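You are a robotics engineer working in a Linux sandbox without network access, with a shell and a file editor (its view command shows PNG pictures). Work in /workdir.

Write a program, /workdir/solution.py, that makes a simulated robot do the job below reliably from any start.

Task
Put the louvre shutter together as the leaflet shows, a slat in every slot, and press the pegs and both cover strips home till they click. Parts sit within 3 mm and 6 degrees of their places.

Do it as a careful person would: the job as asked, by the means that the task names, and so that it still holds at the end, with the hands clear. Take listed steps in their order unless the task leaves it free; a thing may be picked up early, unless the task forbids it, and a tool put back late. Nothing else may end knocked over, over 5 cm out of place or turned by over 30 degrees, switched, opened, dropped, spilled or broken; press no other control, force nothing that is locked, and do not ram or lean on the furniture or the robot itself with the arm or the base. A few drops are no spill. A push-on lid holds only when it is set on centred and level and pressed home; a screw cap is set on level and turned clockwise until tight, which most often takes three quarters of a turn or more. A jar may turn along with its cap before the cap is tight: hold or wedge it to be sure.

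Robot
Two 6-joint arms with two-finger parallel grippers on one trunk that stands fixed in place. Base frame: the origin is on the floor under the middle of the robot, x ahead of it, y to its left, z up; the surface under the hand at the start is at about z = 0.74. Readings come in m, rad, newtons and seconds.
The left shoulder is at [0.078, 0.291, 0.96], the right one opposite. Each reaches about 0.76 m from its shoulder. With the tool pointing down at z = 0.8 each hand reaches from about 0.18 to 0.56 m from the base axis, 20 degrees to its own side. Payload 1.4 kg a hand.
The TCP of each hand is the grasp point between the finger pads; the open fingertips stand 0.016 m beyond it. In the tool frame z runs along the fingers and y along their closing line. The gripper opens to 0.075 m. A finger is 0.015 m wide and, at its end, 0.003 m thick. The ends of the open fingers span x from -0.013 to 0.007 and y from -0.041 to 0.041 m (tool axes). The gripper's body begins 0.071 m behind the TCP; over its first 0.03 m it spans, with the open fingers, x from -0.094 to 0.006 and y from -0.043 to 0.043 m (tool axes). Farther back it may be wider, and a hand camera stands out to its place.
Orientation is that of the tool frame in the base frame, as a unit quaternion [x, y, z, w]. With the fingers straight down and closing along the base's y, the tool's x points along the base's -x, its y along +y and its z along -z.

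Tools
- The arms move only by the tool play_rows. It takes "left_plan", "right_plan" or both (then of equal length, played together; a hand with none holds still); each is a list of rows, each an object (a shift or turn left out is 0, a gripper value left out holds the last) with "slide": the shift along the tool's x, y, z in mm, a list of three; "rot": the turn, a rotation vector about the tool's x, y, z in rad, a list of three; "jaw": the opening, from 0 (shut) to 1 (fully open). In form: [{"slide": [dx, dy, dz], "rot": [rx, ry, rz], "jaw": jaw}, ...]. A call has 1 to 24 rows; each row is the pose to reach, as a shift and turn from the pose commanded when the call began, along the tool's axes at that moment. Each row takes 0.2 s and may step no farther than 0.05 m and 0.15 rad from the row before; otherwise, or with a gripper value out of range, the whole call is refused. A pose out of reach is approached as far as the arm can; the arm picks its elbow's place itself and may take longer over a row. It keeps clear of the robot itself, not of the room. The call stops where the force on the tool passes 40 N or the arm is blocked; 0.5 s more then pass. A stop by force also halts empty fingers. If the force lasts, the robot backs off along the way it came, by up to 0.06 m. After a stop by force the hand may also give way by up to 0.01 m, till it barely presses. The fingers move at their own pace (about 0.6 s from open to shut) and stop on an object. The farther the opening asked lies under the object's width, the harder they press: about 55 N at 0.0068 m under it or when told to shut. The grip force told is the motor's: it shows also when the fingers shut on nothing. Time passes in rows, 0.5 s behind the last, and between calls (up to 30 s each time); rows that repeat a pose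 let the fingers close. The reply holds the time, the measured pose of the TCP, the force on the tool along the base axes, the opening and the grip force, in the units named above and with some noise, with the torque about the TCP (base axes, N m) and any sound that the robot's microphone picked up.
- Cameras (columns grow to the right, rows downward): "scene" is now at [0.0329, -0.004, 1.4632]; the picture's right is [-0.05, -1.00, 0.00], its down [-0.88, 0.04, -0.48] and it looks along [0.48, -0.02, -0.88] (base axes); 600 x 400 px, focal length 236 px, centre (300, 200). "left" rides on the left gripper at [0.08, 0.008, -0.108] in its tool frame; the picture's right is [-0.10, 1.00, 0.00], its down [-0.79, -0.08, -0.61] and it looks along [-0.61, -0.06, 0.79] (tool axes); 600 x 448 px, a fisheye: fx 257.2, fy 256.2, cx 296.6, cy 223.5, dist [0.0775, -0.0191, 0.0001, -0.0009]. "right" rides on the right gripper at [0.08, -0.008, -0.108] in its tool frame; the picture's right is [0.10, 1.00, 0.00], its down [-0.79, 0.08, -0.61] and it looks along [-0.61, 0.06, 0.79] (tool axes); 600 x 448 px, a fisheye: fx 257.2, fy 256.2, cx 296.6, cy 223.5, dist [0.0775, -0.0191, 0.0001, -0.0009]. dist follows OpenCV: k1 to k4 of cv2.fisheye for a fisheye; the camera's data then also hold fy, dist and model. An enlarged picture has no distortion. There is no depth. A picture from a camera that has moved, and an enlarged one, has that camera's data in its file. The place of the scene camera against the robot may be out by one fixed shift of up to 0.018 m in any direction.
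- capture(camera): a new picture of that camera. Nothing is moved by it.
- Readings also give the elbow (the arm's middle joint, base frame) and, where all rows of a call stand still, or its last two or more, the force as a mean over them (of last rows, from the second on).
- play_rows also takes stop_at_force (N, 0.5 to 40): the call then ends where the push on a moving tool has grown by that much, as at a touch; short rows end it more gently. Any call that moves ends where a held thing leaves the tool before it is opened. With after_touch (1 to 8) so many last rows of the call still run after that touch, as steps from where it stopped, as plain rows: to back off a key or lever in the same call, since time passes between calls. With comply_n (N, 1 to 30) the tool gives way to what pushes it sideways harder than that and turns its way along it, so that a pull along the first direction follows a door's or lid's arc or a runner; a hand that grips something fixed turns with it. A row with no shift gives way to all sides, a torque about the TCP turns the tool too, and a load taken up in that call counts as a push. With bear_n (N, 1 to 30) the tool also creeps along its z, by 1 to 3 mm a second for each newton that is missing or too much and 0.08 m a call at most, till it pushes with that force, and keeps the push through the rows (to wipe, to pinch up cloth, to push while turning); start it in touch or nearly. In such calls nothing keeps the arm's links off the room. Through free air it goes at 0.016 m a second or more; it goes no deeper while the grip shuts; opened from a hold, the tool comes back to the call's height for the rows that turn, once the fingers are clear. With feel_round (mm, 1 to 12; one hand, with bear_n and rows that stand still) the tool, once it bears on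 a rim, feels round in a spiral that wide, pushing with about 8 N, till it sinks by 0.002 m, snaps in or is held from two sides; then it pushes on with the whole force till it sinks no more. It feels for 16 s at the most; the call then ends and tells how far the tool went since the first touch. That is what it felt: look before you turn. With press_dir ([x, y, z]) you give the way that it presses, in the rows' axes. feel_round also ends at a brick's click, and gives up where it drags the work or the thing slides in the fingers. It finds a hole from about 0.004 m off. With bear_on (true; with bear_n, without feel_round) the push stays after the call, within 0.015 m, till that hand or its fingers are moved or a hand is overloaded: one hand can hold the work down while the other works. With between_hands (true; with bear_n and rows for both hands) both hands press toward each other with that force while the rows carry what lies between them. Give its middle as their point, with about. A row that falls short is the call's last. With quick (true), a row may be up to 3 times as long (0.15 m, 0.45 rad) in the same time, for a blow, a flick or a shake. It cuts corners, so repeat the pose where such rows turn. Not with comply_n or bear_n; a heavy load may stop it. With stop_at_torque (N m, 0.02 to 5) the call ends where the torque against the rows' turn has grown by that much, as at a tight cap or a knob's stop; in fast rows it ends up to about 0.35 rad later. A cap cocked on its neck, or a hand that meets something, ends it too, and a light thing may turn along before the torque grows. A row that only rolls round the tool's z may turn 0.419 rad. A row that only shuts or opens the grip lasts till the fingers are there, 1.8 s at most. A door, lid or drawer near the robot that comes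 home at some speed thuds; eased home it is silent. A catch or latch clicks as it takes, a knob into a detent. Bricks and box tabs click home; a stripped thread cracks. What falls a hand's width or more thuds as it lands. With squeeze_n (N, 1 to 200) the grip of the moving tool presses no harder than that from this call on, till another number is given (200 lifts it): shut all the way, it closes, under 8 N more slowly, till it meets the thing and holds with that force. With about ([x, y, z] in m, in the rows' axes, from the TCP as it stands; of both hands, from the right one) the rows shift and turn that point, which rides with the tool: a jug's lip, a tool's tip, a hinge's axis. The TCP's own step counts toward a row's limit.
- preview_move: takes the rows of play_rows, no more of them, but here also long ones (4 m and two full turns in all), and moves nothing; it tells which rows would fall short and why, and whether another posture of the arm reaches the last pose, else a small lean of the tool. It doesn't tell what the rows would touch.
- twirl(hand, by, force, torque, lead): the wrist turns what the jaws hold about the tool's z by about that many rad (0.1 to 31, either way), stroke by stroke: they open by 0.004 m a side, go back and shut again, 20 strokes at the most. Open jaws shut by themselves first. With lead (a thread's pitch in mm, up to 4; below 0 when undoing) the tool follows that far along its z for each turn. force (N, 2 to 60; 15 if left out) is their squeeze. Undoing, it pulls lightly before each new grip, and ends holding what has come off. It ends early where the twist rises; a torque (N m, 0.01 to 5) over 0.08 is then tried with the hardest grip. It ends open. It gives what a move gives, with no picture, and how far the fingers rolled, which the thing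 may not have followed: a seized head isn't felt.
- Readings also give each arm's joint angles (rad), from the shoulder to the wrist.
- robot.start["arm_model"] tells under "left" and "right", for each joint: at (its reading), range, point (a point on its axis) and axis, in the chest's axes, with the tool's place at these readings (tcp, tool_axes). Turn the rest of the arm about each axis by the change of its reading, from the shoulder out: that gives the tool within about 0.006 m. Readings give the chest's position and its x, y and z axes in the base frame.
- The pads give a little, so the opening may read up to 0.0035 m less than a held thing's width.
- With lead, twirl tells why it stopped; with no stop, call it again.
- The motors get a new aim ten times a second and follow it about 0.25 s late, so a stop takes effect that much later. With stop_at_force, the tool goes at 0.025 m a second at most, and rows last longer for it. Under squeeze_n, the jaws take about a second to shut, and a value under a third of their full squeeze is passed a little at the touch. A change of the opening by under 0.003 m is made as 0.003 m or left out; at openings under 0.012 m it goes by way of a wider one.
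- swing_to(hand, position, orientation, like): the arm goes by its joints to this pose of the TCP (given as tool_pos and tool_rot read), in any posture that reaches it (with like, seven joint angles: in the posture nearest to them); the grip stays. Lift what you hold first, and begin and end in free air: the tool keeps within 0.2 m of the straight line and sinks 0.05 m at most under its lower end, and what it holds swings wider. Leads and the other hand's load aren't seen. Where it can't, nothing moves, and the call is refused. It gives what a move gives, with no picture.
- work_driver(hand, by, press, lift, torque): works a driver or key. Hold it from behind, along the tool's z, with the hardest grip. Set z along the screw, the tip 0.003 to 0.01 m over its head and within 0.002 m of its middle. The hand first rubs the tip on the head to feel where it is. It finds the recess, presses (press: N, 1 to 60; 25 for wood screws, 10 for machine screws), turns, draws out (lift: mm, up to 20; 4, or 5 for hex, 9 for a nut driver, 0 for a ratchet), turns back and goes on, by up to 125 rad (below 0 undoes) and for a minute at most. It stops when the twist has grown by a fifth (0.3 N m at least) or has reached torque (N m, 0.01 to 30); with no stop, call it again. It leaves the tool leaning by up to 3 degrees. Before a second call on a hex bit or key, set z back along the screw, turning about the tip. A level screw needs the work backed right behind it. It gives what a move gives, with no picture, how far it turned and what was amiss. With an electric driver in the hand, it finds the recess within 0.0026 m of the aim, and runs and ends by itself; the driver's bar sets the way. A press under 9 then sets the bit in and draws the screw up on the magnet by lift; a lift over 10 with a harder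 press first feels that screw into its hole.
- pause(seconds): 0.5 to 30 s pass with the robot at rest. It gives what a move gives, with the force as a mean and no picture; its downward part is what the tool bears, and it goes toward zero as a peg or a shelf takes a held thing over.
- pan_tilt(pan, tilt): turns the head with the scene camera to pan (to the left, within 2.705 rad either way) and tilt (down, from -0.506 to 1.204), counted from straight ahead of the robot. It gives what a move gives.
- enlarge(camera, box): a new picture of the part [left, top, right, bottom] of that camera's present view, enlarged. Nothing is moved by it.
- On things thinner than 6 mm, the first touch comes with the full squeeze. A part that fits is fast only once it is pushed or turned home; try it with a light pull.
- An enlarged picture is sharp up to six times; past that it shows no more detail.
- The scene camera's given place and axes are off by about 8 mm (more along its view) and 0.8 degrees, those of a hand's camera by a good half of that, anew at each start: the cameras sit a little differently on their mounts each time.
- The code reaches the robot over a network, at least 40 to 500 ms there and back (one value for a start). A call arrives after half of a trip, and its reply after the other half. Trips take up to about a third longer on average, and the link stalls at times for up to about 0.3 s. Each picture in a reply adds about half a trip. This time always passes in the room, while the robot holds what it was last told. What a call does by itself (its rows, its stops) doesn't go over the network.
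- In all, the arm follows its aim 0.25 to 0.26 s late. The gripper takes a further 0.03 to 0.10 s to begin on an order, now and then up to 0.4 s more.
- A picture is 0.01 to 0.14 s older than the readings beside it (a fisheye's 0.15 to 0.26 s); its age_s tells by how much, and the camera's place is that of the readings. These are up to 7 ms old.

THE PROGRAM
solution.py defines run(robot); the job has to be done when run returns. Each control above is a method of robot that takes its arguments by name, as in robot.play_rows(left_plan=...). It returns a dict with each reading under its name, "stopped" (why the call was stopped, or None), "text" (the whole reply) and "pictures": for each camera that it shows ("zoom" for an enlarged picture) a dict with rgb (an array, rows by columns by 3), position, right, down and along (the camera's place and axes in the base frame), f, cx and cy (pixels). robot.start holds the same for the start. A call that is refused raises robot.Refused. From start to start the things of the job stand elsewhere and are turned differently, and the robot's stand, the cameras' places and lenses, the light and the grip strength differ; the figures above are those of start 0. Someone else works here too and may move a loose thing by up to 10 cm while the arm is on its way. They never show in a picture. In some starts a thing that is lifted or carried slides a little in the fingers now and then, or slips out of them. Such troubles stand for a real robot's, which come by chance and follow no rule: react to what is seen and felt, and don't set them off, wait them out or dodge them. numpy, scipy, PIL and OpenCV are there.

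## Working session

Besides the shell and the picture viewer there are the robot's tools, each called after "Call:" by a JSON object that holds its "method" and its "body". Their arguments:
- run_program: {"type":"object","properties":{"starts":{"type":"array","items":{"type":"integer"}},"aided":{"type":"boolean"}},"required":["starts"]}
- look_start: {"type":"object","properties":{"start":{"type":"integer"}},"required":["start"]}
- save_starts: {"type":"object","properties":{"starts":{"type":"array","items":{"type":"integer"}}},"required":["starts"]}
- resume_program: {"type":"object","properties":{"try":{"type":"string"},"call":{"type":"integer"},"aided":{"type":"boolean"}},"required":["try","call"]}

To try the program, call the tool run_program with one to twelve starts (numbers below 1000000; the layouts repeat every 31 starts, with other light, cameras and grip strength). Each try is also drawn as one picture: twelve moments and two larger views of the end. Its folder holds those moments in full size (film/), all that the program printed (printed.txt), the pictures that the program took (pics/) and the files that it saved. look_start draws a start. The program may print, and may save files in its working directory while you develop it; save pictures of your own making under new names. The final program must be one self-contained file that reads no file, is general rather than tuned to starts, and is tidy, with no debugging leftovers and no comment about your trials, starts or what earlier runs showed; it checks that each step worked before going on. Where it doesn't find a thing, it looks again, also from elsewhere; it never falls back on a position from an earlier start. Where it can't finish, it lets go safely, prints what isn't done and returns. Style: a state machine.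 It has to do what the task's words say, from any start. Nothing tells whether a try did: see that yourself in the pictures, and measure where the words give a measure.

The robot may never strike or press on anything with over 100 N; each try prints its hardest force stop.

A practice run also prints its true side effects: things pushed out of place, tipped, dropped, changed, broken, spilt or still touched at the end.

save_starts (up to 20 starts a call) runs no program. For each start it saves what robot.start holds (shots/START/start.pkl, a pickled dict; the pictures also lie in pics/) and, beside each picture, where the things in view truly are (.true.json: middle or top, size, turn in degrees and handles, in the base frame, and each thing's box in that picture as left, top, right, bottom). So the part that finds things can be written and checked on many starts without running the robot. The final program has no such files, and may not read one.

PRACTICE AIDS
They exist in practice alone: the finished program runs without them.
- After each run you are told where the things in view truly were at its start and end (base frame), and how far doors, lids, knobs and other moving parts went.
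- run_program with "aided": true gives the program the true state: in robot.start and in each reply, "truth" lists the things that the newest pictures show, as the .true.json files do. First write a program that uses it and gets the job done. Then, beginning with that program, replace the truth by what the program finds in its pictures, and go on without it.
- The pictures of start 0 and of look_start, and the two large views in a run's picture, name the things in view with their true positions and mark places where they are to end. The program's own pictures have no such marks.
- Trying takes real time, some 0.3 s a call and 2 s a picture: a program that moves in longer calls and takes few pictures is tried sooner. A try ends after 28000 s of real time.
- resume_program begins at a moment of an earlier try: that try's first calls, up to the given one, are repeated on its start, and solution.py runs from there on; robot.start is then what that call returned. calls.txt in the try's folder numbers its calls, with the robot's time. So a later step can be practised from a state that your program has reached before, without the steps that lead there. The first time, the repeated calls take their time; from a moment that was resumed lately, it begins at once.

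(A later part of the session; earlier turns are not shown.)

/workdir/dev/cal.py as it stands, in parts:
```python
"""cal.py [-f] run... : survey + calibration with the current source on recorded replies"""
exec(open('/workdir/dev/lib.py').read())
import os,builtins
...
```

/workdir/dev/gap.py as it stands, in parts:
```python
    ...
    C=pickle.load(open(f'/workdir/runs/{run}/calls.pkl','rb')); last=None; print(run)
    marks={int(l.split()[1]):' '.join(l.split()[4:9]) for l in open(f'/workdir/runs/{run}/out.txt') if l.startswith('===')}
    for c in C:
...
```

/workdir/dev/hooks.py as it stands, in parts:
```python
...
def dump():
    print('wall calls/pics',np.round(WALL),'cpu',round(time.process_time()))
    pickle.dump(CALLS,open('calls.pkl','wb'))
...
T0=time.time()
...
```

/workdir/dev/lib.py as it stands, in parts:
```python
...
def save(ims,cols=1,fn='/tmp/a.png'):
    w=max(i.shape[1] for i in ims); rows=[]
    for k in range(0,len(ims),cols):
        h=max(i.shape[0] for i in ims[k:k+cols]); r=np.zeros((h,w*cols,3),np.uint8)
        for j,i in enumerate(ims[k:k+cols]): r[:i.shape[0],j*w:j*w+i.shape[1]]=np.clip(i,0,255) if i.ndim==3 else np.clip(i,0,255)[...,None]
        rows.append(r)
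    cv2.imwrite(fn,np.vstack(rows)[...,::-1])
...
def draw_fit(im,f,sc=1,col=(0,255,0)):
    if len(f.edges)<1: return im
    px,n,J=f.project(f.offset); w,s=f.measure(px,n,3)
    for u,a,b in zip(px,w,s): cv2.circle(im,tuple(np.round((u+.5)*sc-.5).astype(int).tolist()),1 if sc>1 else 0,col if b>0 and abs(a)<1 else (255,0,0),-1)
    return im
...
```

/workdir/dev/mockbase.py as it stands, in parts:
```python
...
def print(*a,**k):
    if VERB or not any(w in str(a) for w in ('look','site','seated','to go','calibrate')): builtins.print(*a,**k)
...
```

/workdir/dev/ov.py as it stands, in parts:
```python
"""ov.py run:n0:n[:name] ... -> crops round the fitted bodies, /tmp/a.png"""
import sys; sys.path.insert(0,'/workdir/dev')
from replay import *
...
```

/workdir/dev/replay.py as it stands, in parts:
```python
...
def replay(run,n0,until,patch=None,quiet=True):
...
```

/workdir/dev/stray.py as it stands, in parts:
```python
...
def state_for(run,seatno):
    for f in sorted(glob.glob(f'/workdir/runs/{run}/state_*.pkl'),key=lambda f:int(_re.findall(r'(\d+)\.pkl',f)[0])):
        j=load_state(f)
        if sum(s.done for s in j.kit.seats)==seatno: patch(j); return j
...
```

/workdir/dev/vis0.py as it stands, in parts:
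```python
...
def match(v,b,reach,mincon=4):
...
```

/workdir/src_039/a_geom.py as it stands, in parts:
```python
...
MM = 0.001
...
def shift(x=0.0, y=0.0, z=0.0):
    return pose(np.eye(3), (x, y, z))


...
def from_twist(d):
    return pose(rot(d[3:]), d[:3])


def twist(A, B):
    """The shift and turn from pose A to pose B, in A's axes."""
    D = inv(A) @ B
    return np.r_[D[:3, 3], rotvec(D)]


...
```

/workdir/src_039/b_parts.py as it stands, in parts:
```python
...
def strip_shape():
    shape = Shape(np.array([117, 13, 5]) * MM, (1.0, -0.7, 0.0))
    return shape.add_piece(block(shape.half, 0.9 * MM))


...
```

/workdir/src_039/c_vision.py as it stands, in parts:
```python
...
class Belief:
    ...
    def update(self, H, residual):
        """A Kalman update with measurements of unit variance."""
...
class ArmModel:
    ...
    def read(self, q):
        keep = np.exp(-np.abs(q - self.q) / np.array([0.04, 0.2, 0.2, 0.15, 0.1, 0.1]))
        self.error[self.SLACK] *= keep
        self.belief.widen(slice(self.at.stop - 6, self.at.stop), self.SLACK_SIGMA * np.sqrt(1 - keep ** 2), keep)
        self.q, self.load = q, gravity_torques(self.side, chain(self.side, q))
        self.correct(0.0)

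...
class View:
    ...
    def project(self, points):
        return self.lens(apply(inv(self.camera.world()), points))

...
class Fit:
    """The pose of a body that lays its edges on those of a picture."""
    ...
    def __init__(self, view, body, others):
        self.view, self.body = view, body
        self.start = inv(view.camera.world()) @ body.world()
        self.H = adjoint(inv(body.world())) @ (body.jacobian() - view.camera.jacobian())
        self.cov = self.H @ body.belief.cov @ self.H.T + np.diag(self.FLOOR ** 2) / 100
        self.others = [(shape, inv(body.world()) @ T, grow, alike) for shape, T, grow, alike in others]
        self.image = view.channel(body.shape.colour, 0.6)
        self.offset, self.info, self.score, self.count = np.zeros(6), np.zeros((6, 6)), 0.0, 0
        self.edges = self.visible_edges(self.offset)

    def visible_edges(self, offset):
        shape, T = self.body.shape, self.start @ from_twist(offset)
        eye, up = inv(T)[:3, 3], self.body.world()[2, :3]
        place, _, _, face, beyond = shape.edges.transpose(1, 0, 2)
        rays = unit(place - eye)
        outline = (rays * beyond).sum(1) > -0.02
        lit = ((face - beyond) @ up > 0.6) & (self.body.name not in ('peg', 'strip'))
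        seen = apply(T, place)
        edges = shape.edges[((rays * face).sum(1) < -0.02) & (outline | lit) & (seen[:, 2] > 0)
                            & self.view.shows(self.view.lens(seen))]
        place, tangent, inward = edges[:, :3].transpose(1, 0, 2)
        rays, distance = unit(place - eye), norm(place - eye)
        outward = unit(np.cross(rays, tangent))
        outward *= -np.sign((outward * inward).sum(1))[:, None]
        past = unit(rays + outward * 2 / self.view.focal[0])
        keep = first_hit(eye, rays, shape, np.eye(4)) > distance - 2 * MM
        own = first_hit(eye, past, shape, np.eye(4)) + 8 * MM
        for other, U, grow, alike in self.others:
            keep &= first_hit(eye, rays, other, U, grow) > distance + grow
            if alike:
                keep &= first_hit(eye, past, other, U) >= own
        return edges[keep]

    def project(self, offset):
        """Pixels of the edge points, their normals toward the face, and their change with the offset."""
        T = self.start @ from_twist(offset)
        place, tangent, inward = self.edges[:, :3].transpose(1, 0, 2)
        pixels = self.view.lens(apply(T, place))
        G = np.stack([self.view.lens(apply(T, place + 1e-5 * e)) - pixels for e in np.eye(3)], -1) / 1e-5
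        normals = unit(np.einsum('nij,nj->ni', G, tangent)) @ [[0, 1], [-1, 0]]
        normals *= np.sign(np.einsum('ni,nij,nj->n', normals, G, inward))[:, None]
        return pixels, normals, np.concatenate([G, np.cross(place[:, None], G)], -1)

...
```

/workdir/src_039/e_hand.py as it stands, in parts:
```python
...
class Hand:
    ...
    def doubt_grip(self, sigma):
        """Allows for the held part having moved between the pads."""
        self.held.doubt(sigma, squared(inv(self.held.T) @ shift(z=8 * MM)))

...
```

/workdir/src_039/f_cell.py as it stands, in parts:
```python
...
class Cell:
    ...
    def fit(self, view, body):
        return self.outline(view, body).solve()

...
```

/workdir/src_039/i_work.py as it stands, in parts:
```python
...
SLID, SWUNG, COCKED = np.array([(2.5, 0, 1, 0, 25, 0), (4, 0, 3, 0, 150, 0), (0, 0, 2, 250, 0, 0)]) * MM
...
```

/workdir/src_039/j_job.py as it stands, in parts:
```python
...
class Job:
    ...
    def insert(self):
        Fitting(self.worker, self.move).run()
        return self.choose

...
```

View /tmp/a.png

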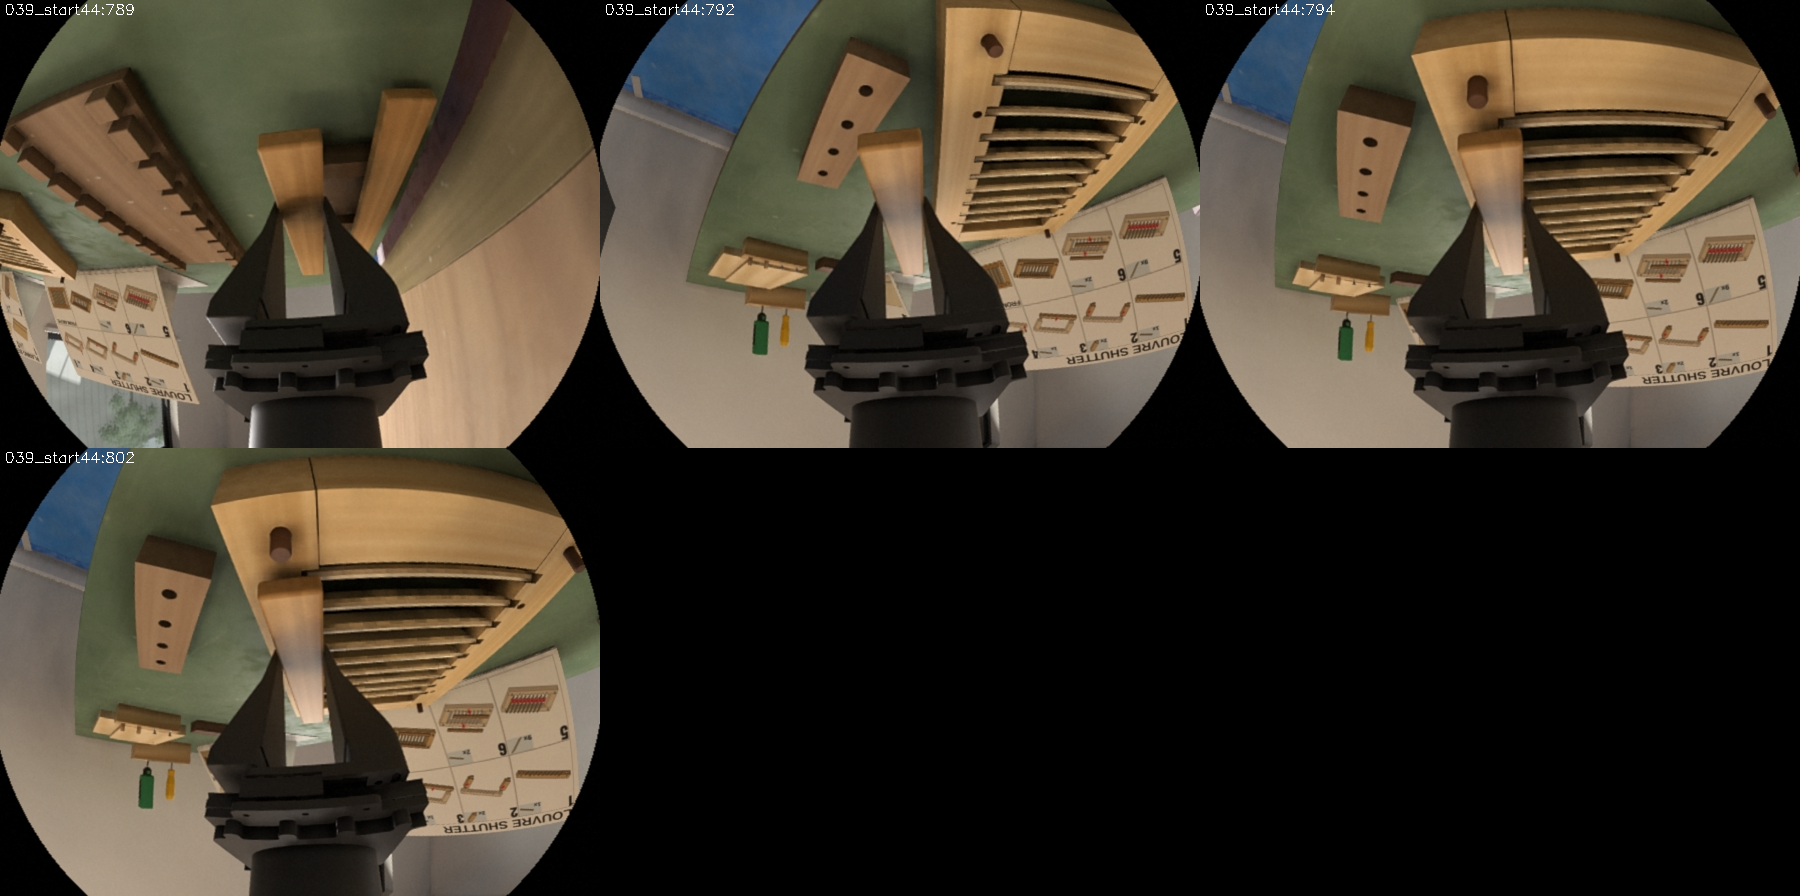

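```bash
cd /workdir; ls runs/039_start44 | grep state | tr '\n' ' '; sed -n 120,140p src/b_parts.py; sed -n 250,263p src/b_parts.py; python3 dev/ov.py 039_start44:781:789:strip 039_start44:781:792:strip 039_start44:781:805:strip
```

```text
state_128.pkl state_168.pkl state_18.pkl state_206.pkl state_233.pkl state_262.pkl state_27.pkl state_284.pkl state_297.pkl state_319.pkl state_338.pkl state_34.pkl state_350.pkl state_392.pkl state_422.pkl state_443.pkl state_462.pkl state_51.pkl state_568.pkl state_596.pkl state_615.pkl state_680.pkl state_767.pkl state_778.pkl state_781.pkl state_890.pkl state_92.pkl def peg_shape():
    shape = Shape(np.array([4, 4, 20.5]) * MM, DARK_ON_LIGHT, MM)
    rings = np.array([(2.5, -20.5), (4, -16.5), (4, 20.5)]) * MM
    return shape.add_piece(rod(rings), shortest=MM)


def strip_shape():
    shape = Shape(np.array([117, 13, 5]) * MM, (1.0, -0.7, 0.0))
    return shape.add_piece(block(shape.half, 0.9 * MM))


def stand_shape(half, solid=False):
    shape = Shape(np.array(half) * MM, (1.0, -1.0, 0.0))
    return shape.add_piece(block(shape.half)) if solid else shape


FINGER_FRONT = 6 * MM
FINGER_LEVELS = np.array([(16, -4.9, 1.7), (12, -9.2, 2.4), (0, -19.4, 4.5), (-11.5, -26.4, 6.6),
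                          (-20, -32, 9.9), (-40, -44, 18.5), (-66, -58, 24)]) * MM  # z, rear x, thickness


    rows = [(T, T, 20 * MM, 0, 3 * pitch * pitch) for pitch, T in tools.items()]
    for pitch in (-0.95, -0.85, -0.72, -0.6, 0.5, 0.6, -0.25, 0.25, -0.01, 0.01) if astray else ():
        T = turn(y=-np.sign(pitch) * np.pi / 2) @ tip_grasp(np.clip(24 * pitch, -12, 12) * MM, -3.2 * MM, pitch)
        rows.append((T, T, 20 * MM, 0, 1))
    return Grasps(shape, rows, [turn(z=yaw) for yaw in np.arange(18) * np.pi / 9], 8 * MM * astray)


def strip_grasps(shape, astray=False):
    """A strip is best held where one of its ends lies just below the camera; a fallen one leaves less room."""
    costs = {-60: 0, -45: 0.1, -80: 0.5, -30: 0.6, 0: 2.5, 30: 3, 60: 3.5}
    rows = [(tip_grasp(x * MM, z * MM, pitch),) * 2 + (opening * MM, 0, cost + 2 * pitch * pitch + (z > 0))
            for z, opening in ((-2.5, 38), (0.5, 32))[:1 + astray]
            for x, cost in costs.items() for pitch in (0, -0.2, 0.2, -0.35, -0.5, -0.62)]
    return Grasps(shape, rows, [np.eye(4), HALF_TURN])
```

View /tmp/a.png

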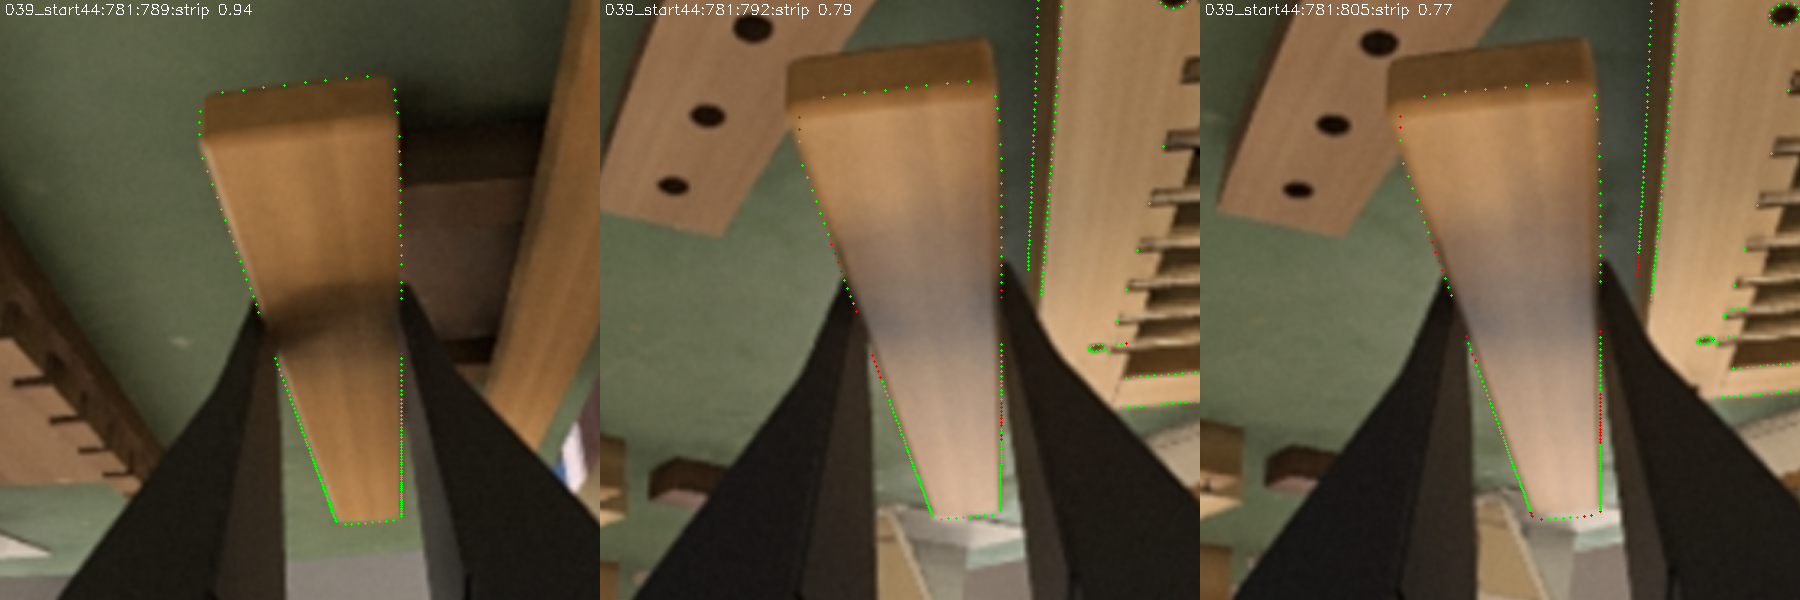

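```bash
cd /workdir; sed -n 1,119p src/b_parts.py; cat dev/lib.py; nproc
```

```text
# ---------------------------------------------------------------- models of the parts

SLOT_X = -87.57 * MM + 25 * MM * np.arange(9)
SLOT_SLANT = np.radians(40)
RAIL_X, STILE_Y, PEG_Y, PIN_X, PIN_Y = 137 * MM, 78 * MM, 74 * MM, 85 * MM, 73 * MM
OPENING, FINGERTIP = 75 * MM, 16 * MM
LIGHT_ON_DARK, PALE_ON_DARK, DARK_ON_LIGHT = (1.0, -0.5, 0.0), (0.6, 0.1, 0.0), (0.0, -1.0, 0.0)


def corners(low, high):
    return np.array(list(itertools.product(*zip(low, high))), float)


def block(half, chamfer=0.0, centre=(0, 0, 0)):
    """The corners of a box, with all its edges chamfered."""
    half = np.asarray(half, float)
    sizes = [half - chamfer * (1 - axis) for axis in np.eye(3)] if chamfer else [half]
    return np.vstack([corners(-size, size) for size in sizes]) + centre


def rod(rings, centre=(0, 0, 0), sides=16):
    """The corners of an upright round rod, from (radius, height) pairs."""
    angles = np.arange(sides) * 2 * np.pi / sides
    return np.array([(r * np.cos(a), r * np.sin(a), z) for r, z in rings for a in angles]) + centre


class Shape:
    """Convex pieces that hide things, and points on the edges that a camera sees.

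    An edge point has a place, a tangent, a direction into its face, that face's normal and the
    normal of the face beyond the edge.
    """

    def __init__(self, half, colour=LIGHT_ON_DARK, step=3 * MM):
        self.half, self.colour, self.step = np.asarray(half, float), np.float32(colour), step
        self.pieces, self.vertices, self.edges = [], np.zeros((0, 3)), np.zeros((0, 5, 3))

    def rim(self):
        """Points round the middle of the shape's box."""
        along = np.linspace(-self.half[0], self.half[0], 2 + int(self.half[0] / (14 * MM)))
        return np.array([(x, y, 0) for x in along for y in (-self.half[1], self.half[1])])

    def hull(self):
        """Points along the long edges of the shape's box."""
        return np.vstack([self.rim() + side * self.half[2] * EZ for side in (-1, 1)])

    def add_edge(self, a, b, face, beyond):
        a, b = np.asarray(a, float), np.asarray(b, float)
        length, tangent = norm(b - a), unit(b - a)
        inward = np.cross(face, tangent)
        inward *= -np.sign(inward @ beyond)
        count, margin = max(3, round(length / self.step)), min(MM, length / 8)
        places = margin + (np.arange(count) + 0.5) / count * (length - 2 * margin)
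        rows = [(a + s * tangent, tangent, inward, face, beyond) for s in places]
        self.edges = np.concatenate([self.edges, rows])

    def add_piece(self, points, edges=True, shortest=2.5 * MM):
        hull = ConvexHull(points)
        self.pieces.append(np.unique(hull.equations.round(7) + 0.0, axis=0))
        self.vertices = np.vstack([self.vertices, points[hull.vertices]])
        for i, neighbours in enumerate(hull.neighbors if edges else ()):
            for k, j in enumerate(neighbours):
                a, b = points[np.delete(hull.simplices[i], k)]
                face, beyond = hull.equations[i, :3], hull.equations[j, :3]
                if face @ beyond < 0.999 and norm(b - a) > shortest:
                    self.add_edge(a, b, face, beyond)
        return self

    def add_hole(self, centre, radius):
        out = rod([(1, 0)], sides=12)
        rows = [(centre + radius * u, np.cross(EZ, u), u, EZ, -u) for u in out]
        self.edges = np.concatenate([self.edges, rows])

    def drop_edges(self, unwanted):
        self.edges = self.edges[~unwanted(*(self.edges[:, 0].T / MM))]


def moved_edges(T, edges):
    return edges @ T[:3, :3].T + np.outer((1, 0, 0, 0, 0), T[:3, 3])


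def stile_shape(side):
    """The slots face -side along y and run down toward -x."""
    shape = Shape(np.array([155, 18, 16]) * MM)
    shape.add_piece(block(shape.half))
    shape.drop_edges(lambda x, y, z: (z > 15.9) & (y * side < -17.9)
                     & (np.abs(x[:, None] - SLOT_X / MM).min(1) < 5.4))
    top, mouth, back, width = 16 * MM, -18 * MM * side, -10 * MM * side, 4.4 * MM
    for x in SLOT_X:
        shape.add_edge((x - width, back, top), (x + width, back, top), EZ, -side * EY)
        for s in (-1, 1):
            shape.add_edge((x + s * width, mouth, top), (x + s * width, back, top), EZ, -s * EX)
    for s in (-1, 1):
        shape.add_hole((s * RAIL_X, (PEG_Y - STILE_Y) * side, top), 4.2 * MM)
        shape.add_hole((s * PIN_X, (PIN_Y - STILE_Y) * side, top), 3.25 * MM)
    return shape


def rail_shape():
    """Its length lies along x."""
    shape = Shape(np.array([86, 18, 16]) * MM)
    shape.add_piece(block(np.array([60, 18, 16]) * MM))
    for s in (-1, 1):
        tenon = np.vstack([block(np.array([12, 12, 5]) * MM, centre=(s * 72 * MM, 0, 0)),
                           block(np.array([13, 10, 3]) * MM, centre=(s * 73 * MM, 0, 0))])
        shape.add_piece(tenon, shortest=4 * MM)
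        shape.add_hole((s * PEG_Y, 0, 5 * MM), 4.3 * MM)
    shape.drop_edges(lambda x, y, z: (np.abs(np.abs(x) - 60) < 0.1) & (np.abs(y) < 12.1) & (np.abs(z) < 5.1))
    return shape


def slat_shape():
    """Its length lies along x and its thickness along y."""
    shape = Shape(np.array([67, 3, 16]) * MM, PALE_ON_DARK)
    return shape.add_piece(block(shape.half, 1.5 * MM), shortest=1.5 * MM)


import glob,pickle,sys,time,json
for _f in sorted(glob.glob('/workdir/src/*.py')): exec(compile(open(_f).read(),_f,'exec'))
SEEN=[]; NCALL=[0]
np.set_printoptions(precision=4,suppress=True,linewidth=170)
def save(ims,cols=1,fn='/tmp/a.png'):
    w=max(i.shape[1] for i in ims); rows=[]
    for k in range(0,len(ims),cols):
        h=max(i.shape[0] for i in ims[k:k+cols]); r=np.zeros((h,w*cols,3),np.uint8)
        for j,i in enumerate(ims[k:k+cols]): r[:i.shape[0],j*w:j*w+i.shape[1]]=np.clip(i,0,255) if i.ndim==3 else np.clip(i,0,255)[...,None]
        rows.append(r)
    cv2.imwrite(fn,np.vstack(rows)[...,::-1])
def log_of(s): return pickle.load(open(f'/workdir/runs/{"011" if s<10 else "012"}_start{s}/log.pkl','rb'))
def draw_fit(im,f,sc=1,col=(0,255,0)):
    if len(f.edges)<1: return im
    px,n,J=f.project(f.offset); w,s=f.measure(px,n,3)
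    for u,a,b in zip(px,w,s): cv2.circle(im,tuple(np.round((u+.5)*sc-.5).astype(int).tolist()),1 if sc>1 else 0,col if b>0 and abs(a)<1 else (255,0,0),-1)
    return im
def rectify(v,T,ax,lim,res,at=0):
    a=np.arange(lim[0],lim[1],res); b=np.arange(lim[2],lim[3],res)[::-1]
    X=np.full((len(b),len(a),3),float(at)); X[...,ax[0]]=a[None]; X[...,ax[1]]=b[:,None]
    u=v.project(apply(T,X)); im=cv2.remap(v.rgb,u[...,0].astype(np.float32),u[...,1].astype(np.float32),cv2.INTER_CUBIC)
    return np.clip(im,0,255).astype(np.uint8),a,b
def grid(im,a,b,step=.005):
    im=im.copy()
    for x in np.arange(np.ceil(a.min()/step),a.max()/step):
        i=int(np.argmin(abs(a-x*step))); im[::4,i]=(0,255,255) if x%2==0 else (0,120,255)
        if x%2==0: cv2.putText(im,f'{x*step*1000:.0f}',(i+1,10),0,.35,(255,255,255))
    for y in np.arange(np.ceil(b.min()/step),b.max()/step):
        i=int(np.argmin(abs(b-y*step))); im[i,::4]=(0,255,255) if y%2==0 else (0,120,255)
        if y%2==0: cv2.putText(im,f'{y*step*1000:.0f}',(1,i-1),0,.35,(255,255,255))
    return im
import types
def load_state(fn):
    m=types.ModuleType('<run_path>'); m.__dict__.update(globals()); sys.modules['<run_path>']=m
    j=pickle.load(open(fn,'rb'))[0]
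    if not hasattr(j.cell,'group'): j.cell.group=Body(j.cell.belief,np.eye(4),np.zeros(6),None,Shape(np.zeros(3)))
    if not hasattr(j,'returns'): j.returns=collections.Counter()
    for p in j.kit.parts: p.failures=getattr(p,'failures',[])
    for h in j.cell.hands: h.misses=getattr(h,'misses',0)
    return j
def log_at(run):
    import os
    if os.path.exists(f'/workdir/runs/{run}/log.pkl'): return {l['n']:l for l in pickle.load(open(f'/workdir/runs/{run}/log.pkl','rb'))}
    f=open(f'/workdir/runs/{run}/logs.pkl','rb'); o={}
    while True:
        try: l=pickle.load(f); o[l['n']]=l
        except EOFError: return o
COLS=[(255,0,0),(0,160,0),(0,0,255),(220,140,0),(160,0,200),(0,170,170),(0,0,0)]
def scatter(series,xl,yl,title='',size=300,line=False):
    im=np.full((size,size,3),255,np.uint8)
    def P(x,y): return int((x-xl[0])/(xl[1]-xl[0])*size),int(size-(y-yl[0])/(yl[1]-yl[0])*size)
    cv2.line(im,P(xl[0],0),P(xl[1],0),(200,200,200)); cv2.line(im,P(0,yl[0]),P(0,yl[1]),(200,200,200)); cv2.rectangle(im,(0,0),(size-1,size-1),(0,0,0))
    for c,(x,y) in zip(itertools.cycle(COLS),series):
        for a,b in zip(x,y):
            if np.isfinite(a+b): cv2.circle(im,P(a,b),2,c,-1)
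    cv2.putText(im,f'{title} x{xl} y{yl}',(3,12),0,.38,(0,0,0)); return im
2
```

```bash
cd /workdir; cat > dev/t20.py <<'EOF'
"""collect held looks: t20.py name run..."""
import sys,re,glob,os,pickle; sys.path.insert(0,'/workdir/dev')
from replay import *
name=sys.argv[1]; os.makedirs(f'/tmp/held_{name}',exist_ok=True)
for run in sys.argv[2:]:
    L=open(f'/workdir/runs/{run}/out.txt').read().split('\n')
    states=sorted(int(re.findall(r'state_(\d+)',f)[0]) for f in glob.glob(f'/workdir/runs/{run}/state_*.pkl'))
    looks=[int(l.split()[0]) for l in L if re.match(r'\d+ [lr] look held (wider\S+ )*'+name,l)]
    by={}
    for n in looks:
        c=[s for s in states if s<n]
        if c: by.setdefault(max(c),[]).append(n)
    for n0,ns in by.items():
        ns=ns[:2]
        def patch(G,j):
            W=G['Worker']; old=W.find_held
            def fh(self,hand,view,landmarks=()):
                if G['NCALL'][0] in ns:
                    r=j.cell.robot; j.cell.robot=None
                    pickle.dump(((j,view,hand.name),0),open(f'/tmp/held_{name}/{run}_{G["NCALL"][0]}.pkl','wb')); j.cell.robot=r
                return old(self,hand,view,landmarks)
            W.find_held=fh
        try: replay(run,n0,max(ns),patch)
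        except Exception as e: print(run,n0,repr(e))
EOF
ls runs | grep -E '^03[5-9]' | tr '\n' ' '; time python3 dev/t20.py strip $(ls runs | grep -E '^03[5-9]'); ls /tmp/held_strip | wc -l
```

```text
035_start0 035_start10 035_start11 035_start12 035_start13 035_start14 035_start15 035_start16 035_start18 035_start3 035_start4 035_start9 036_start0 036_start1 036_start10 036_start11 036_start12 036_start17 036_start18 036_start19 036_start2 036_start4 036_start5 036_start6 038_start19 038_start20 038_start21 038_start22 038_start23 038_start24 038_start25 038_start26 038_start27 038_start28 038_start29 038_start30 039_start31 039_start38 039_start44 039_start45 039_start50 039_start52 039_start53 039_start54 039_start55 039_start57 039_start58 039_start59 76bash: 17552 Killed                     python3 dev/t20.py strip $(ls runs | grep -E '^03[5-9]')

real	3m56.073s
user	3m55.553s
sys	0m45.095s
```

```bash
cd /workdir; ls /tmp/held_strip | cut -d_ -f1,2 | uniq | tr '\n' ' '; time (ls runs | grep -E '^039|038_start(2[6-9]|30)' | xargs -P2 -n1 python3 dev/t20.py strip); ls /tmp/held_strip | wc -l; du -sh /tmp/held_strip; free -g
```

```text
035_start12 035_start13 035_start14 035_start15 035_start16 035_start18 035_start3 035_start9 036_start0 036_start10 036_start17 036_start4 036_start6 038_start20 038_start21 038_start25 038_start28 038_start29 038_start30 039_start31 039_start38 039_start44 039_start45 039_start50 039_start52 039_start53 039_start54 039_start57 039_start58 039_start59 77
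1.4G	/tmp/held_strip
               total        used        free      shared  buff/cache   available
Mem:               3           0           1           0           2           3
Swap:              0           0           0
real	1m50.039s
user	2m39.986s
sys	0m41.243s
```

```bash
cd /workdir; cat > dev/t21.py <<'EOF'
exec(open('/workdir/dev/lib.py').read())
def load(fn):
    m=types.ModuleType('<run_path>'); m.__dict__.update(globals()); sys.modules['<run_path>']=m
    j,view,name=pickle.load(open(fn,'rb'))[0]
    if not hasattr(view,'past'): view.past=False
    return j,view,getattr(j.cell,name)
files=sorted(glob.glob('/tmp/held_strip/*.pkl'))
k,n=int(sys.argv[1]),int(sys.argv[2])
import inspect,textwrap
src=open('/workdir/src/c_vision.py').read()
a=src.index('    def visible_edges'); b=src.index('    def project(self, offset)')
base=textwrap.dedent(src[a:b])
def variant(v):
    s=base
    if v=='B': s=s.replace("(self.body.name not in ('peg', 'strip'))","((self.body.name != 'strip') | (np.abs(beyond[:, 0]) > 0.9))")
    if v=='C': s=s.replace("lit = ((face - beyond) @ up > 0.6) & (self.body.name not in ('peg', 'strip'))","lit = (face - beyond) @ up > 0.6 if self.body.name!='strip' else (face[:,2]>0.99)&(np.abs(beyond[:, 0]) > 0.5)")
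    d={}; exec(s,globals(),d); Fit.visible_edges=d['visible_edges']
for fn in files[k::n]:
    j,view,hand=load(fn); part=hand.held; cell=j.cell
    part.shape=strip_shape(); T0=part.T.copy(); cov=cell.belief.cov.copy(); sg=np.sign(T0[0,0]); out=[]
    for v in 'ABC':
        variant(v); row=[]
        for dx in (0,-5,5):
            cell.belief.cov=cov.copy(); part.T=T0@shift(sg*dx*MM); hand.doubt_grip(SLID)
            f=cell.fit(view,part); d=twist(T0,part.T@from_twist(f.offset))
            row.append(f'{sg*d[0]/MM:5.1f}' + (f',{d[2]/MM:4.1f}/{f.score:.2f}' if dx==0 else ''))
        out.append(' '.join(row))
    print(f'{fn[16:-4]:18}',' | '.join(out),flush=True)
EOF
(python3 dev/t21.py 0 2 > /tmp/o0 & python3 dev/t21.py 1 2 > /tmp/o1; wait); sort /tmp/o0 /tmp/o1
```

```text
035_start12_646     -0.7,-0.6/0.84  -0.8  -0.6 |  -0.6,-0.7/0.83  -0.8  -0.5 |  -0.7,-0.6/0.80  -0.8  -0.6
035_start12_696     -0.6,-0.7/0.93  -5.3   0.4 |  -0.4,-0.6/0.90  -1.7   0.4 |  -0.6,-0.7/0.85  -0.4   2.2
035_start13_616     -0.3,-0.3/0.85  -0.4  -0.2 |  -0.2,-0.3/0.85  -0.3  -0.1 |  -0.3,-0.3/0.81  -0.4  -0.2
035_start13_646      0.7, 0.1/0.94  -6.2   3.2 |   0.5, 0.2/0.88  -6.3   1.0 |   0.7, 0.1/0.87  -6.2   2.0
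035_start14_704     -0.3,-0.3/0.90  -8.2  -0.1 |  -0.3,-0.3/0.87  -8.2   0.4 |  -0.4,-0.3/0.86  -8.2  -0.1
035_start14_737     -0.7,-1.9/0.80  -7.4   4.9 |  -0.5,-1.8/0.77  -7.4   0.4 |  -0.5,-0.6/0.77  -7.4   2.0
035_start15_753     -0.5,-0.2/0.84  -0.8  -0.3 |  -0.5,-0.2/0.82  -0.8  -0.3 |  -0.5,-0.2/0.80  -0.8  -0.3
035_start15_785     -0.6,-0.4/0.80  -5.3   4.1 |  -0.6,-0.4/0.77  -5.3   4.1 |  -0.6,-0.4/0.77  -5.3   4.1
035_start16_550     -0.5,-2.0/0.94  -0.7  -0.3 |  -0.4,-2.0/0.93  -0.6  -0.2 |  -0.5,-2.0/0.89  -0.6  -0.3
035_start16_582      0.0,-0.5/0.88  -5.0   5.0 |   0.0,-0.5/0.81  -5.0   5.0 |   0.0,-0.5/0.82  -5.0   5.0
035_start16_597     -0.3, 0.2/0.73  -5.2   5.9 |  -1.7, 0.3/0.68  -3.0   5.9 |  -0.2, 0.2/0.69  -5.2   0.1
035_start18_803     -0.6,-0.6/0.93  -0.7  -0.5 |  -0.6,-0.6/0.89  -0.7   0.2 |  -0.6,-0.6/0.89  -0.7  -0.5
035_start18_839     -0.8,-0.5/0.92  -5.1   3.5 |  -0.2,-0.5/0.92  -5.1   0.6 |   1.6,-0.4/0.91  -5.1   2.5
035_start3_605      -0.4,-2.6/0.94  -0.5  -0.3 |  -0.4,-2.3/0.94  -0.4  -0.1 |  -0.4,-2.5/0.90  -0.5  -0.3
035_start3_640       0.1,-1.9/0.88  -4.5   5.1 |  -0.6,-1.9/0.88  -4.5   7.2 |   0.6,-1.9/0.86  -4.5   5.1
035_start3_651      -2.8, 0.7/0.92  -4.2   5.0 |  -1.0,-0.4/0.92  -1.1   6.2 |   0.3,-0.5/0.90  -4.3   8.2
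035_start9_593       0.3, 0.1/0.89  -5.0   0.4 |   0.3, 0.1/0.88   0.2   0.4 |   0.3, 0.1/0.85  -5.1   0.4
035_start9_626       0.0,-2.0/0.80  -5.0   5.3 |  -2.9,-1.9/0.79  -4.1  -1.5 |  -0.8,-2.0/0.79  -2.4   0.6
036_start0_597      -0.5,-1.5/0.92  -4.1  -0.3 |  -0.5,-1.5/0.92  -0.5  -0.3 |  -0.5,-1.5/0.88  -4.1  -0.1
036_start0_625       2.7,-1.4/0.76  -4.9   5.1 |   3.3,-1.5/0.80  -4.9   3.5 |   2.7,-1.4/0.69  -4.9   4.7
036_start10_878     -0.1,-2.3/0.93  -0.2   0.1 |  -0.0,-2.2/0.93  -0.2   0.1 |  -0.1,-2.3/0.88  -0.2   0.1
036_start10_888     -0.5,-2.0/0.96  -0.6  -0.4 |  -0.5,-1.9/0.96  -0.7  -0.4 |  -0.6,-2.0/0.90  -0.7  -0.4
036_start17_603      0.7,-0.1/0.77   0.6   0.7 |   0.7,-0.1/0.69   0.6   0.7 |   0.7, 0.1/0.68   0.6   0.7
036_start17_633      1.2,-0.9/0.75  -5.0   5.0 |   1.1,-1.2/0.49  -5.0   5.0 |   1.2,-0.5/0.77   1.1   1.3
036_start4_554       0.2,-0.1/0.87  -0.5   0.2 |   0.2,-0.1/0.87  -0.4   0.2 |   0.2,-0.1/0.83  -0.5   0.2
036_start4_584      -1.7,-0.5/0.96  -4.7   0.7 |  -1.4,-0.4/0.95  -4.7   0.7 |   0.1,-0.2/0.93  -6.8   0.7
036_start6_648      -0.6,-1.0/0.85  -0.7   2.7 |   2.6,-1.1/0.86   2.5   3.1 |   2.6,-1.1/0.81  -0.7   2.7
036_start6_685       0.4, 0.2/0.90  -4.5   0.5 |   0.3, 0.2/0.88  -4.5   0.6 |   0.4, 0.1/0.84  -4.5   1.4
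038_start20_915     -0.4,-0.6/0.85  -6.3  -0.3 |  -0.4,-0.6/0.85  -0.5  -0.2 |  -0.4,-0.6/0.81  -6.3  -0.3
038_start20_946     -0.8,-0.3/0.95  -5.4   0.9 |   0.2,-0.4/0.89  -5.4   0.9 |  -0.8,-0.4/0.90  -5.3   0.9
038_start20_960      1.0,-0.3/0.98  -4.4   1.9 |   1.2,-0.1/0.81  -4.4   2.0 |  -0.2,-0.3/0.87  -4.4   1.8
038_start21_628      3.3, 0.9/0.87   0.1   3.3 |   3.3, 0.9/0.86   3.3   3.3 |   3.3, 0.9/0.83   0.0   3.3
038_start21_643      0.1,-0.2/0.89   0.0   0.1 |   0.1,-0.2/0.89  -0.0   0.1 |   0.2,-0.1/0.85  -0.0   0.1
038_start21_700      0.0,-1.2/0.79  -4.7   5.1 |   0.8,-1.2/0.76  -4.7  -1.9 |   0.9,-1.2/0.77  -4.7  -1.8
038_start25_662     -0.1,-0.4/0.91  -5.8  -0.0 |  -0.1,-0.3/0.90  -0.2  -0.0 |  -0.1,-0.4/0.87  -5.7  -0.0
038_start25_715      0.7,-1.8/0.67  -4.2   5.7 |   1.0,-1.8/0.63  -4.2   5.7 |   1.0,-1.8/0.62  -5.4   5.7
038_start25_801     -0.0, 0.0/0.00  -5.0   5.0 |  -0.0, 0.0/0.00  -5.0   5.0 |  -0.0, 0.0/0.00  -5.0   5.0
038_start25_814     -0.2, 4.2/0.81  -5.2   4.8 |  -0.2, 4.2/0.81  -5.2   4.8 |  -0.2, 4.2/0.81  -5.2   4.8
038_start25_914     -0.4,-1.0/0.87  -0.6   5.1 |  -0.4,-1.0/0.87  -0.6   5.1 |  -0.2,-0.9/0.85  -0.4   0.1
038_start28_783     -4.4,-0.0/0.80  -4.6   0.8 |   0.7, 0.6/0.76  -4.6   0.9 |   0.7, 0.7/0.75  -4.6   0.8
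038_start28_798     -0.4,-0.5/0.82  -0.5  -0.2 |  -0.4,-0.5/0.78  -0.5   5.3 |  -0.4,-0.5/0.78  -0.5   5.3
038_start29_683      2.5,-3.4/0.93  -1.0   2.6 |   2.5,-3.4/0.92   2.4   2.5 |   2.4,-3.1/0.86   2.3   2.5
038_start29_718      0.2, 0.8/0.94  -4.1   2.3 |   0.2, 0.9/0.88  -6.0   3.6 |   0.1, 0.6/0.88  -4.1   1.0
038_start30_741      0.4, 0.0/0.85  -4.1   2.6 |   0.9, 0.0/0.85   0.6   1.1 |   2.4, 0.1/0.83   2.2   2.7
038_start30_769      0.4, 0.3/0.50  -4.5   4.2 |   0.7, 0.1/0.55   0.6   1.0 |   0.4, 0.3/0.45   2.0   2.5
039_start31_667     -0.6,-1.3/0.94  -0.6  -0.6 |  -0.6,-1.2/0.94  -0.6  -0.6 |  -0.6,-1.2/0.86  -0.6  -0.5
039_start31_700      0.1,-0.3/0.95  -4.8   0.9 |   0.1,-0.4/0.92  -4.8   0.2 |   0.1,-0.3/0.87  -4.8   1.6
039_start31_711     -0.4, 0.4/0.88  -0.1   7.9 |  -0.4, 0.5/0.85  -1.4   4.3 |  -0.4, 0.4/0.83  -0.1   5.6
039_start38_651     -0.2,-2.0/0.95  -0.3   0.2 |  -0.2,-1.9/0.94  -0.3   0.2 |  -0.3,-2.0/0.90  -0.4  -0.2
039_start38_679     -0.1,-0.4/0.93  -5.3   0.5 |  -0.2,-0.4/0.86  -5.9   0.3 |  -0.2,-0.5/0.89  -5.3   0.2
039_start44_792     -7.8,-0.8/0.79  -8.3   0.4 |   1.1,-0.0/0.74  -8.3   1.4 |  -7.8,-0.8/0.75  -8.3   0.4
039_start44_805     -0.4, 0.5/0.77  -0.8  -0.1 |  -0.4, 0.5/0.73  -0.9   8.2 |  -0.4, 0.4/0.73  -0.8   7.2
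039_start44_893     -0.0, 0.6/0.75  -0.3   8.5 |  -0.0, 0.6/0.71  -0.3   8.5 |   0.0, 0.6/0.71  -0.2   8.5
039_start44_910      0.7, 0.4/0.73   0.3   0.9 |   0.6, 0.3/0.70   0.3   8.9 |   0.6, 0.3/0.70   0.2   8.8
039_start45_707      0.3, 0.1/0.91   0.2   0.4 |   0.3, 0.1/0.88   0.1   0.4 |   0.3, 0.1/0.87   0.2   0.4
039_start45_738      0.1,-1.7/0.82  -4.9   5.1 |   0.5,-1.7/0.82  -6.4   1.5 |   0.1,-1.7/0.79  -1.0   2.7
039_start45_752      0.5,-0.8/0.84  -3.6   5.8 |  -2.3,-0.5/0.84  -3.6  -0.8 |  -0.2,-0.4/0.84  -2.0   0.3
039_start50_560     -0.5,-1.2/0.89  -3.6  -0.4 |  -0.5,-1.1/0.89  -0.6  -0.3 |  -0.5,-1.2/0.85  -0.6  -0.4
039_start50_593      0.2, 0.0/0.91  -4.1   0.5 |   0.2, 0.1/0.89  -4.2   0.4 |   0.2,-0.0/0.86  -4.2   1.6
039_start52_709     -0.5,-0.5/0.89  -6.0  -0.4 |  -0.4,-0.5/0.89  -0.5  -0.3 |  -0.5,-0.5/0.85  -6.0   1.1
039_start52_745     -0.2,-0.7/0.86  -5.3   3.5 |  -0.2,-0.7/0.80  -5.3   0.4 |  -0.3,-0.8/0.80  -5.3   0.4
039_start53_581      0.0, 0.0/0.88  -5.5   0.1 |   0.2,-0.0/0.87   0.0   0.3 |   0.0, 0.0/0.84  -5.5   0.1
039_start53_613      0.4, 0.1/0.85  -5.3   0.9 |   0.4, 0.2/0.87  -8.2   0.9 |   0.4, 0.1/0.78  -5.3   2.3
039_start53_626     -0.6,-0.3/0.93  -4.4   4.2 |  -0.4,-0.2/0.88  -2.1   6.6 |  -0.4,-0.2/0.86  -3.7   7.4
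039_start53_723     -0.0, 0.2/0.96  -5.0   5.0 |   6.0, 0.2/0.38  -9.5   6.1 |  -6.1, 0.3/0.43  -8.4   5.0
039_start53_734      0.0,-0.9/0.88  -5.0   4.6 |  -8.6,-0.3/0.84  -9.2   5.0 |  -7.6,-0.3/0.77  -8.1   4.6
039_start53_842      0.0, 0.5/0.64  -5.0   5.1 |   1.5, 0.5/0.76  -5.0   4.3 |   2.8,-0.4/0.72  -5.0   3.1
039_start53_857      0.0, 1.2/0.61  -5.0   3.1 |   0.4, 1.8/0.77   0.3   3.7 |   1.4, 1.9/0.75  -5.0   1.6
039_start54_739      4.3, 0.0/0.90  -0.6   4.3 |   4.3, 0.0/0.87  -0.6   4.3 |   4.3, 0.1/0.85  -0.6   4.3
039_start54_773      0.4, 0.3/0.80  -6.1   0.6 |   0.4, 0.3/0.81  -6.3   0.6 |   0.4, 0.3/0.75  -6.1   2.1
039_start54_788     -4.2,-0.5/0.84  -3.9   1.0 |   1.1, 0.5/0.75  -4.3   1.0 |  -4.1,-0.4/0.77  -4.3   2.5
039_start57_802      0.2, 0.1/0.94  -0.3   0.2 |   0.2, 0.1/0.94  -0.3   0.2 |  -0.2,-1.6/0.91  -0.3   0.2
039_start57_833      0.4,-0.2/0.93  -3.4   3.5 |   0.3,-0.3/0.85  -2.9   0.5 |   0.4,-0.3/0.92  -3.3   0.5
039_start58_665     -0.2,-0.2/0.87  -0.4  -0.1 |  -0.2,-0.3/0.85  -0.3  -0.0 |  -0.2,-0.2/0.83  -0.3  -0.1
039_start58_695     -1.1,-0.4/0.89  -5.7   5.9 |  -1.0,-0.3/0.87  -5.7   1.5 |   0.7,-0.4/0.87  -5.8   2.0
039_start59_610      0.0, 0.0/0.90  -0.2   0.1 |  -0.0,-0.0/0.85  -0.0   0.6 |   0.0, 0.0/0.84  -0.1   0.1
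039_start59_640      0.0, 0.2/0.91  -4.0   2.7 |   0.3,-0.0/0.89  -4.0   0.6 |   1.8, 0.4/0.87  -4.0   1.9
```

```bash
cd /workdir; cat > dev/t22.py <<'EOF'
exec(open('/workdir/dev/lib.py').read())
def load(fn):
    m=types.ModuleType('<run_path>'); m.__dict__.update(globals()); sys.modules['<run_path>']=m
    j,view,name=pickle.load(open(fn,'rb'))[0]
    if not hasattr(view,'past'): view.past=False
    return j,view,getattr(j.cell,name)
ims=[]
for a in sys.argv[1:]:
    j,view,hand=load(f'/tmp/held_strip/{a}.pkl'); part=hand.held; part.shape=strip_shape(); hand.doubt_grip(SLID/4)
    f=j.cell.fit(view,part); im=cv2.resize(np.uint8(view.rgb),None,fx=2.5,fy=2.5,interpolation=cv2.INTER_CUBIC); draw_fit(im,f,2.5)
    px=f.project(f.offset)[0]*2.5; c=int(np.median(px[:,0])); y=int(max(px[:,1].min()-120,0))
    im=im[y:y+600,c-225:c+225].copy(); cv2.putText(im,f'{a} {f.score:.2f}',(4,14),0,.5,(255,255,255)); ims.append(im)
save(ims,4)
EOF
python3 dev/t22.py 039_start31_700 039_start38_679 039_start52_745 039_start58_695 039_start53_613 039_start54_739 039_start54_773 035_start14_704
```

```text
(no output)
```

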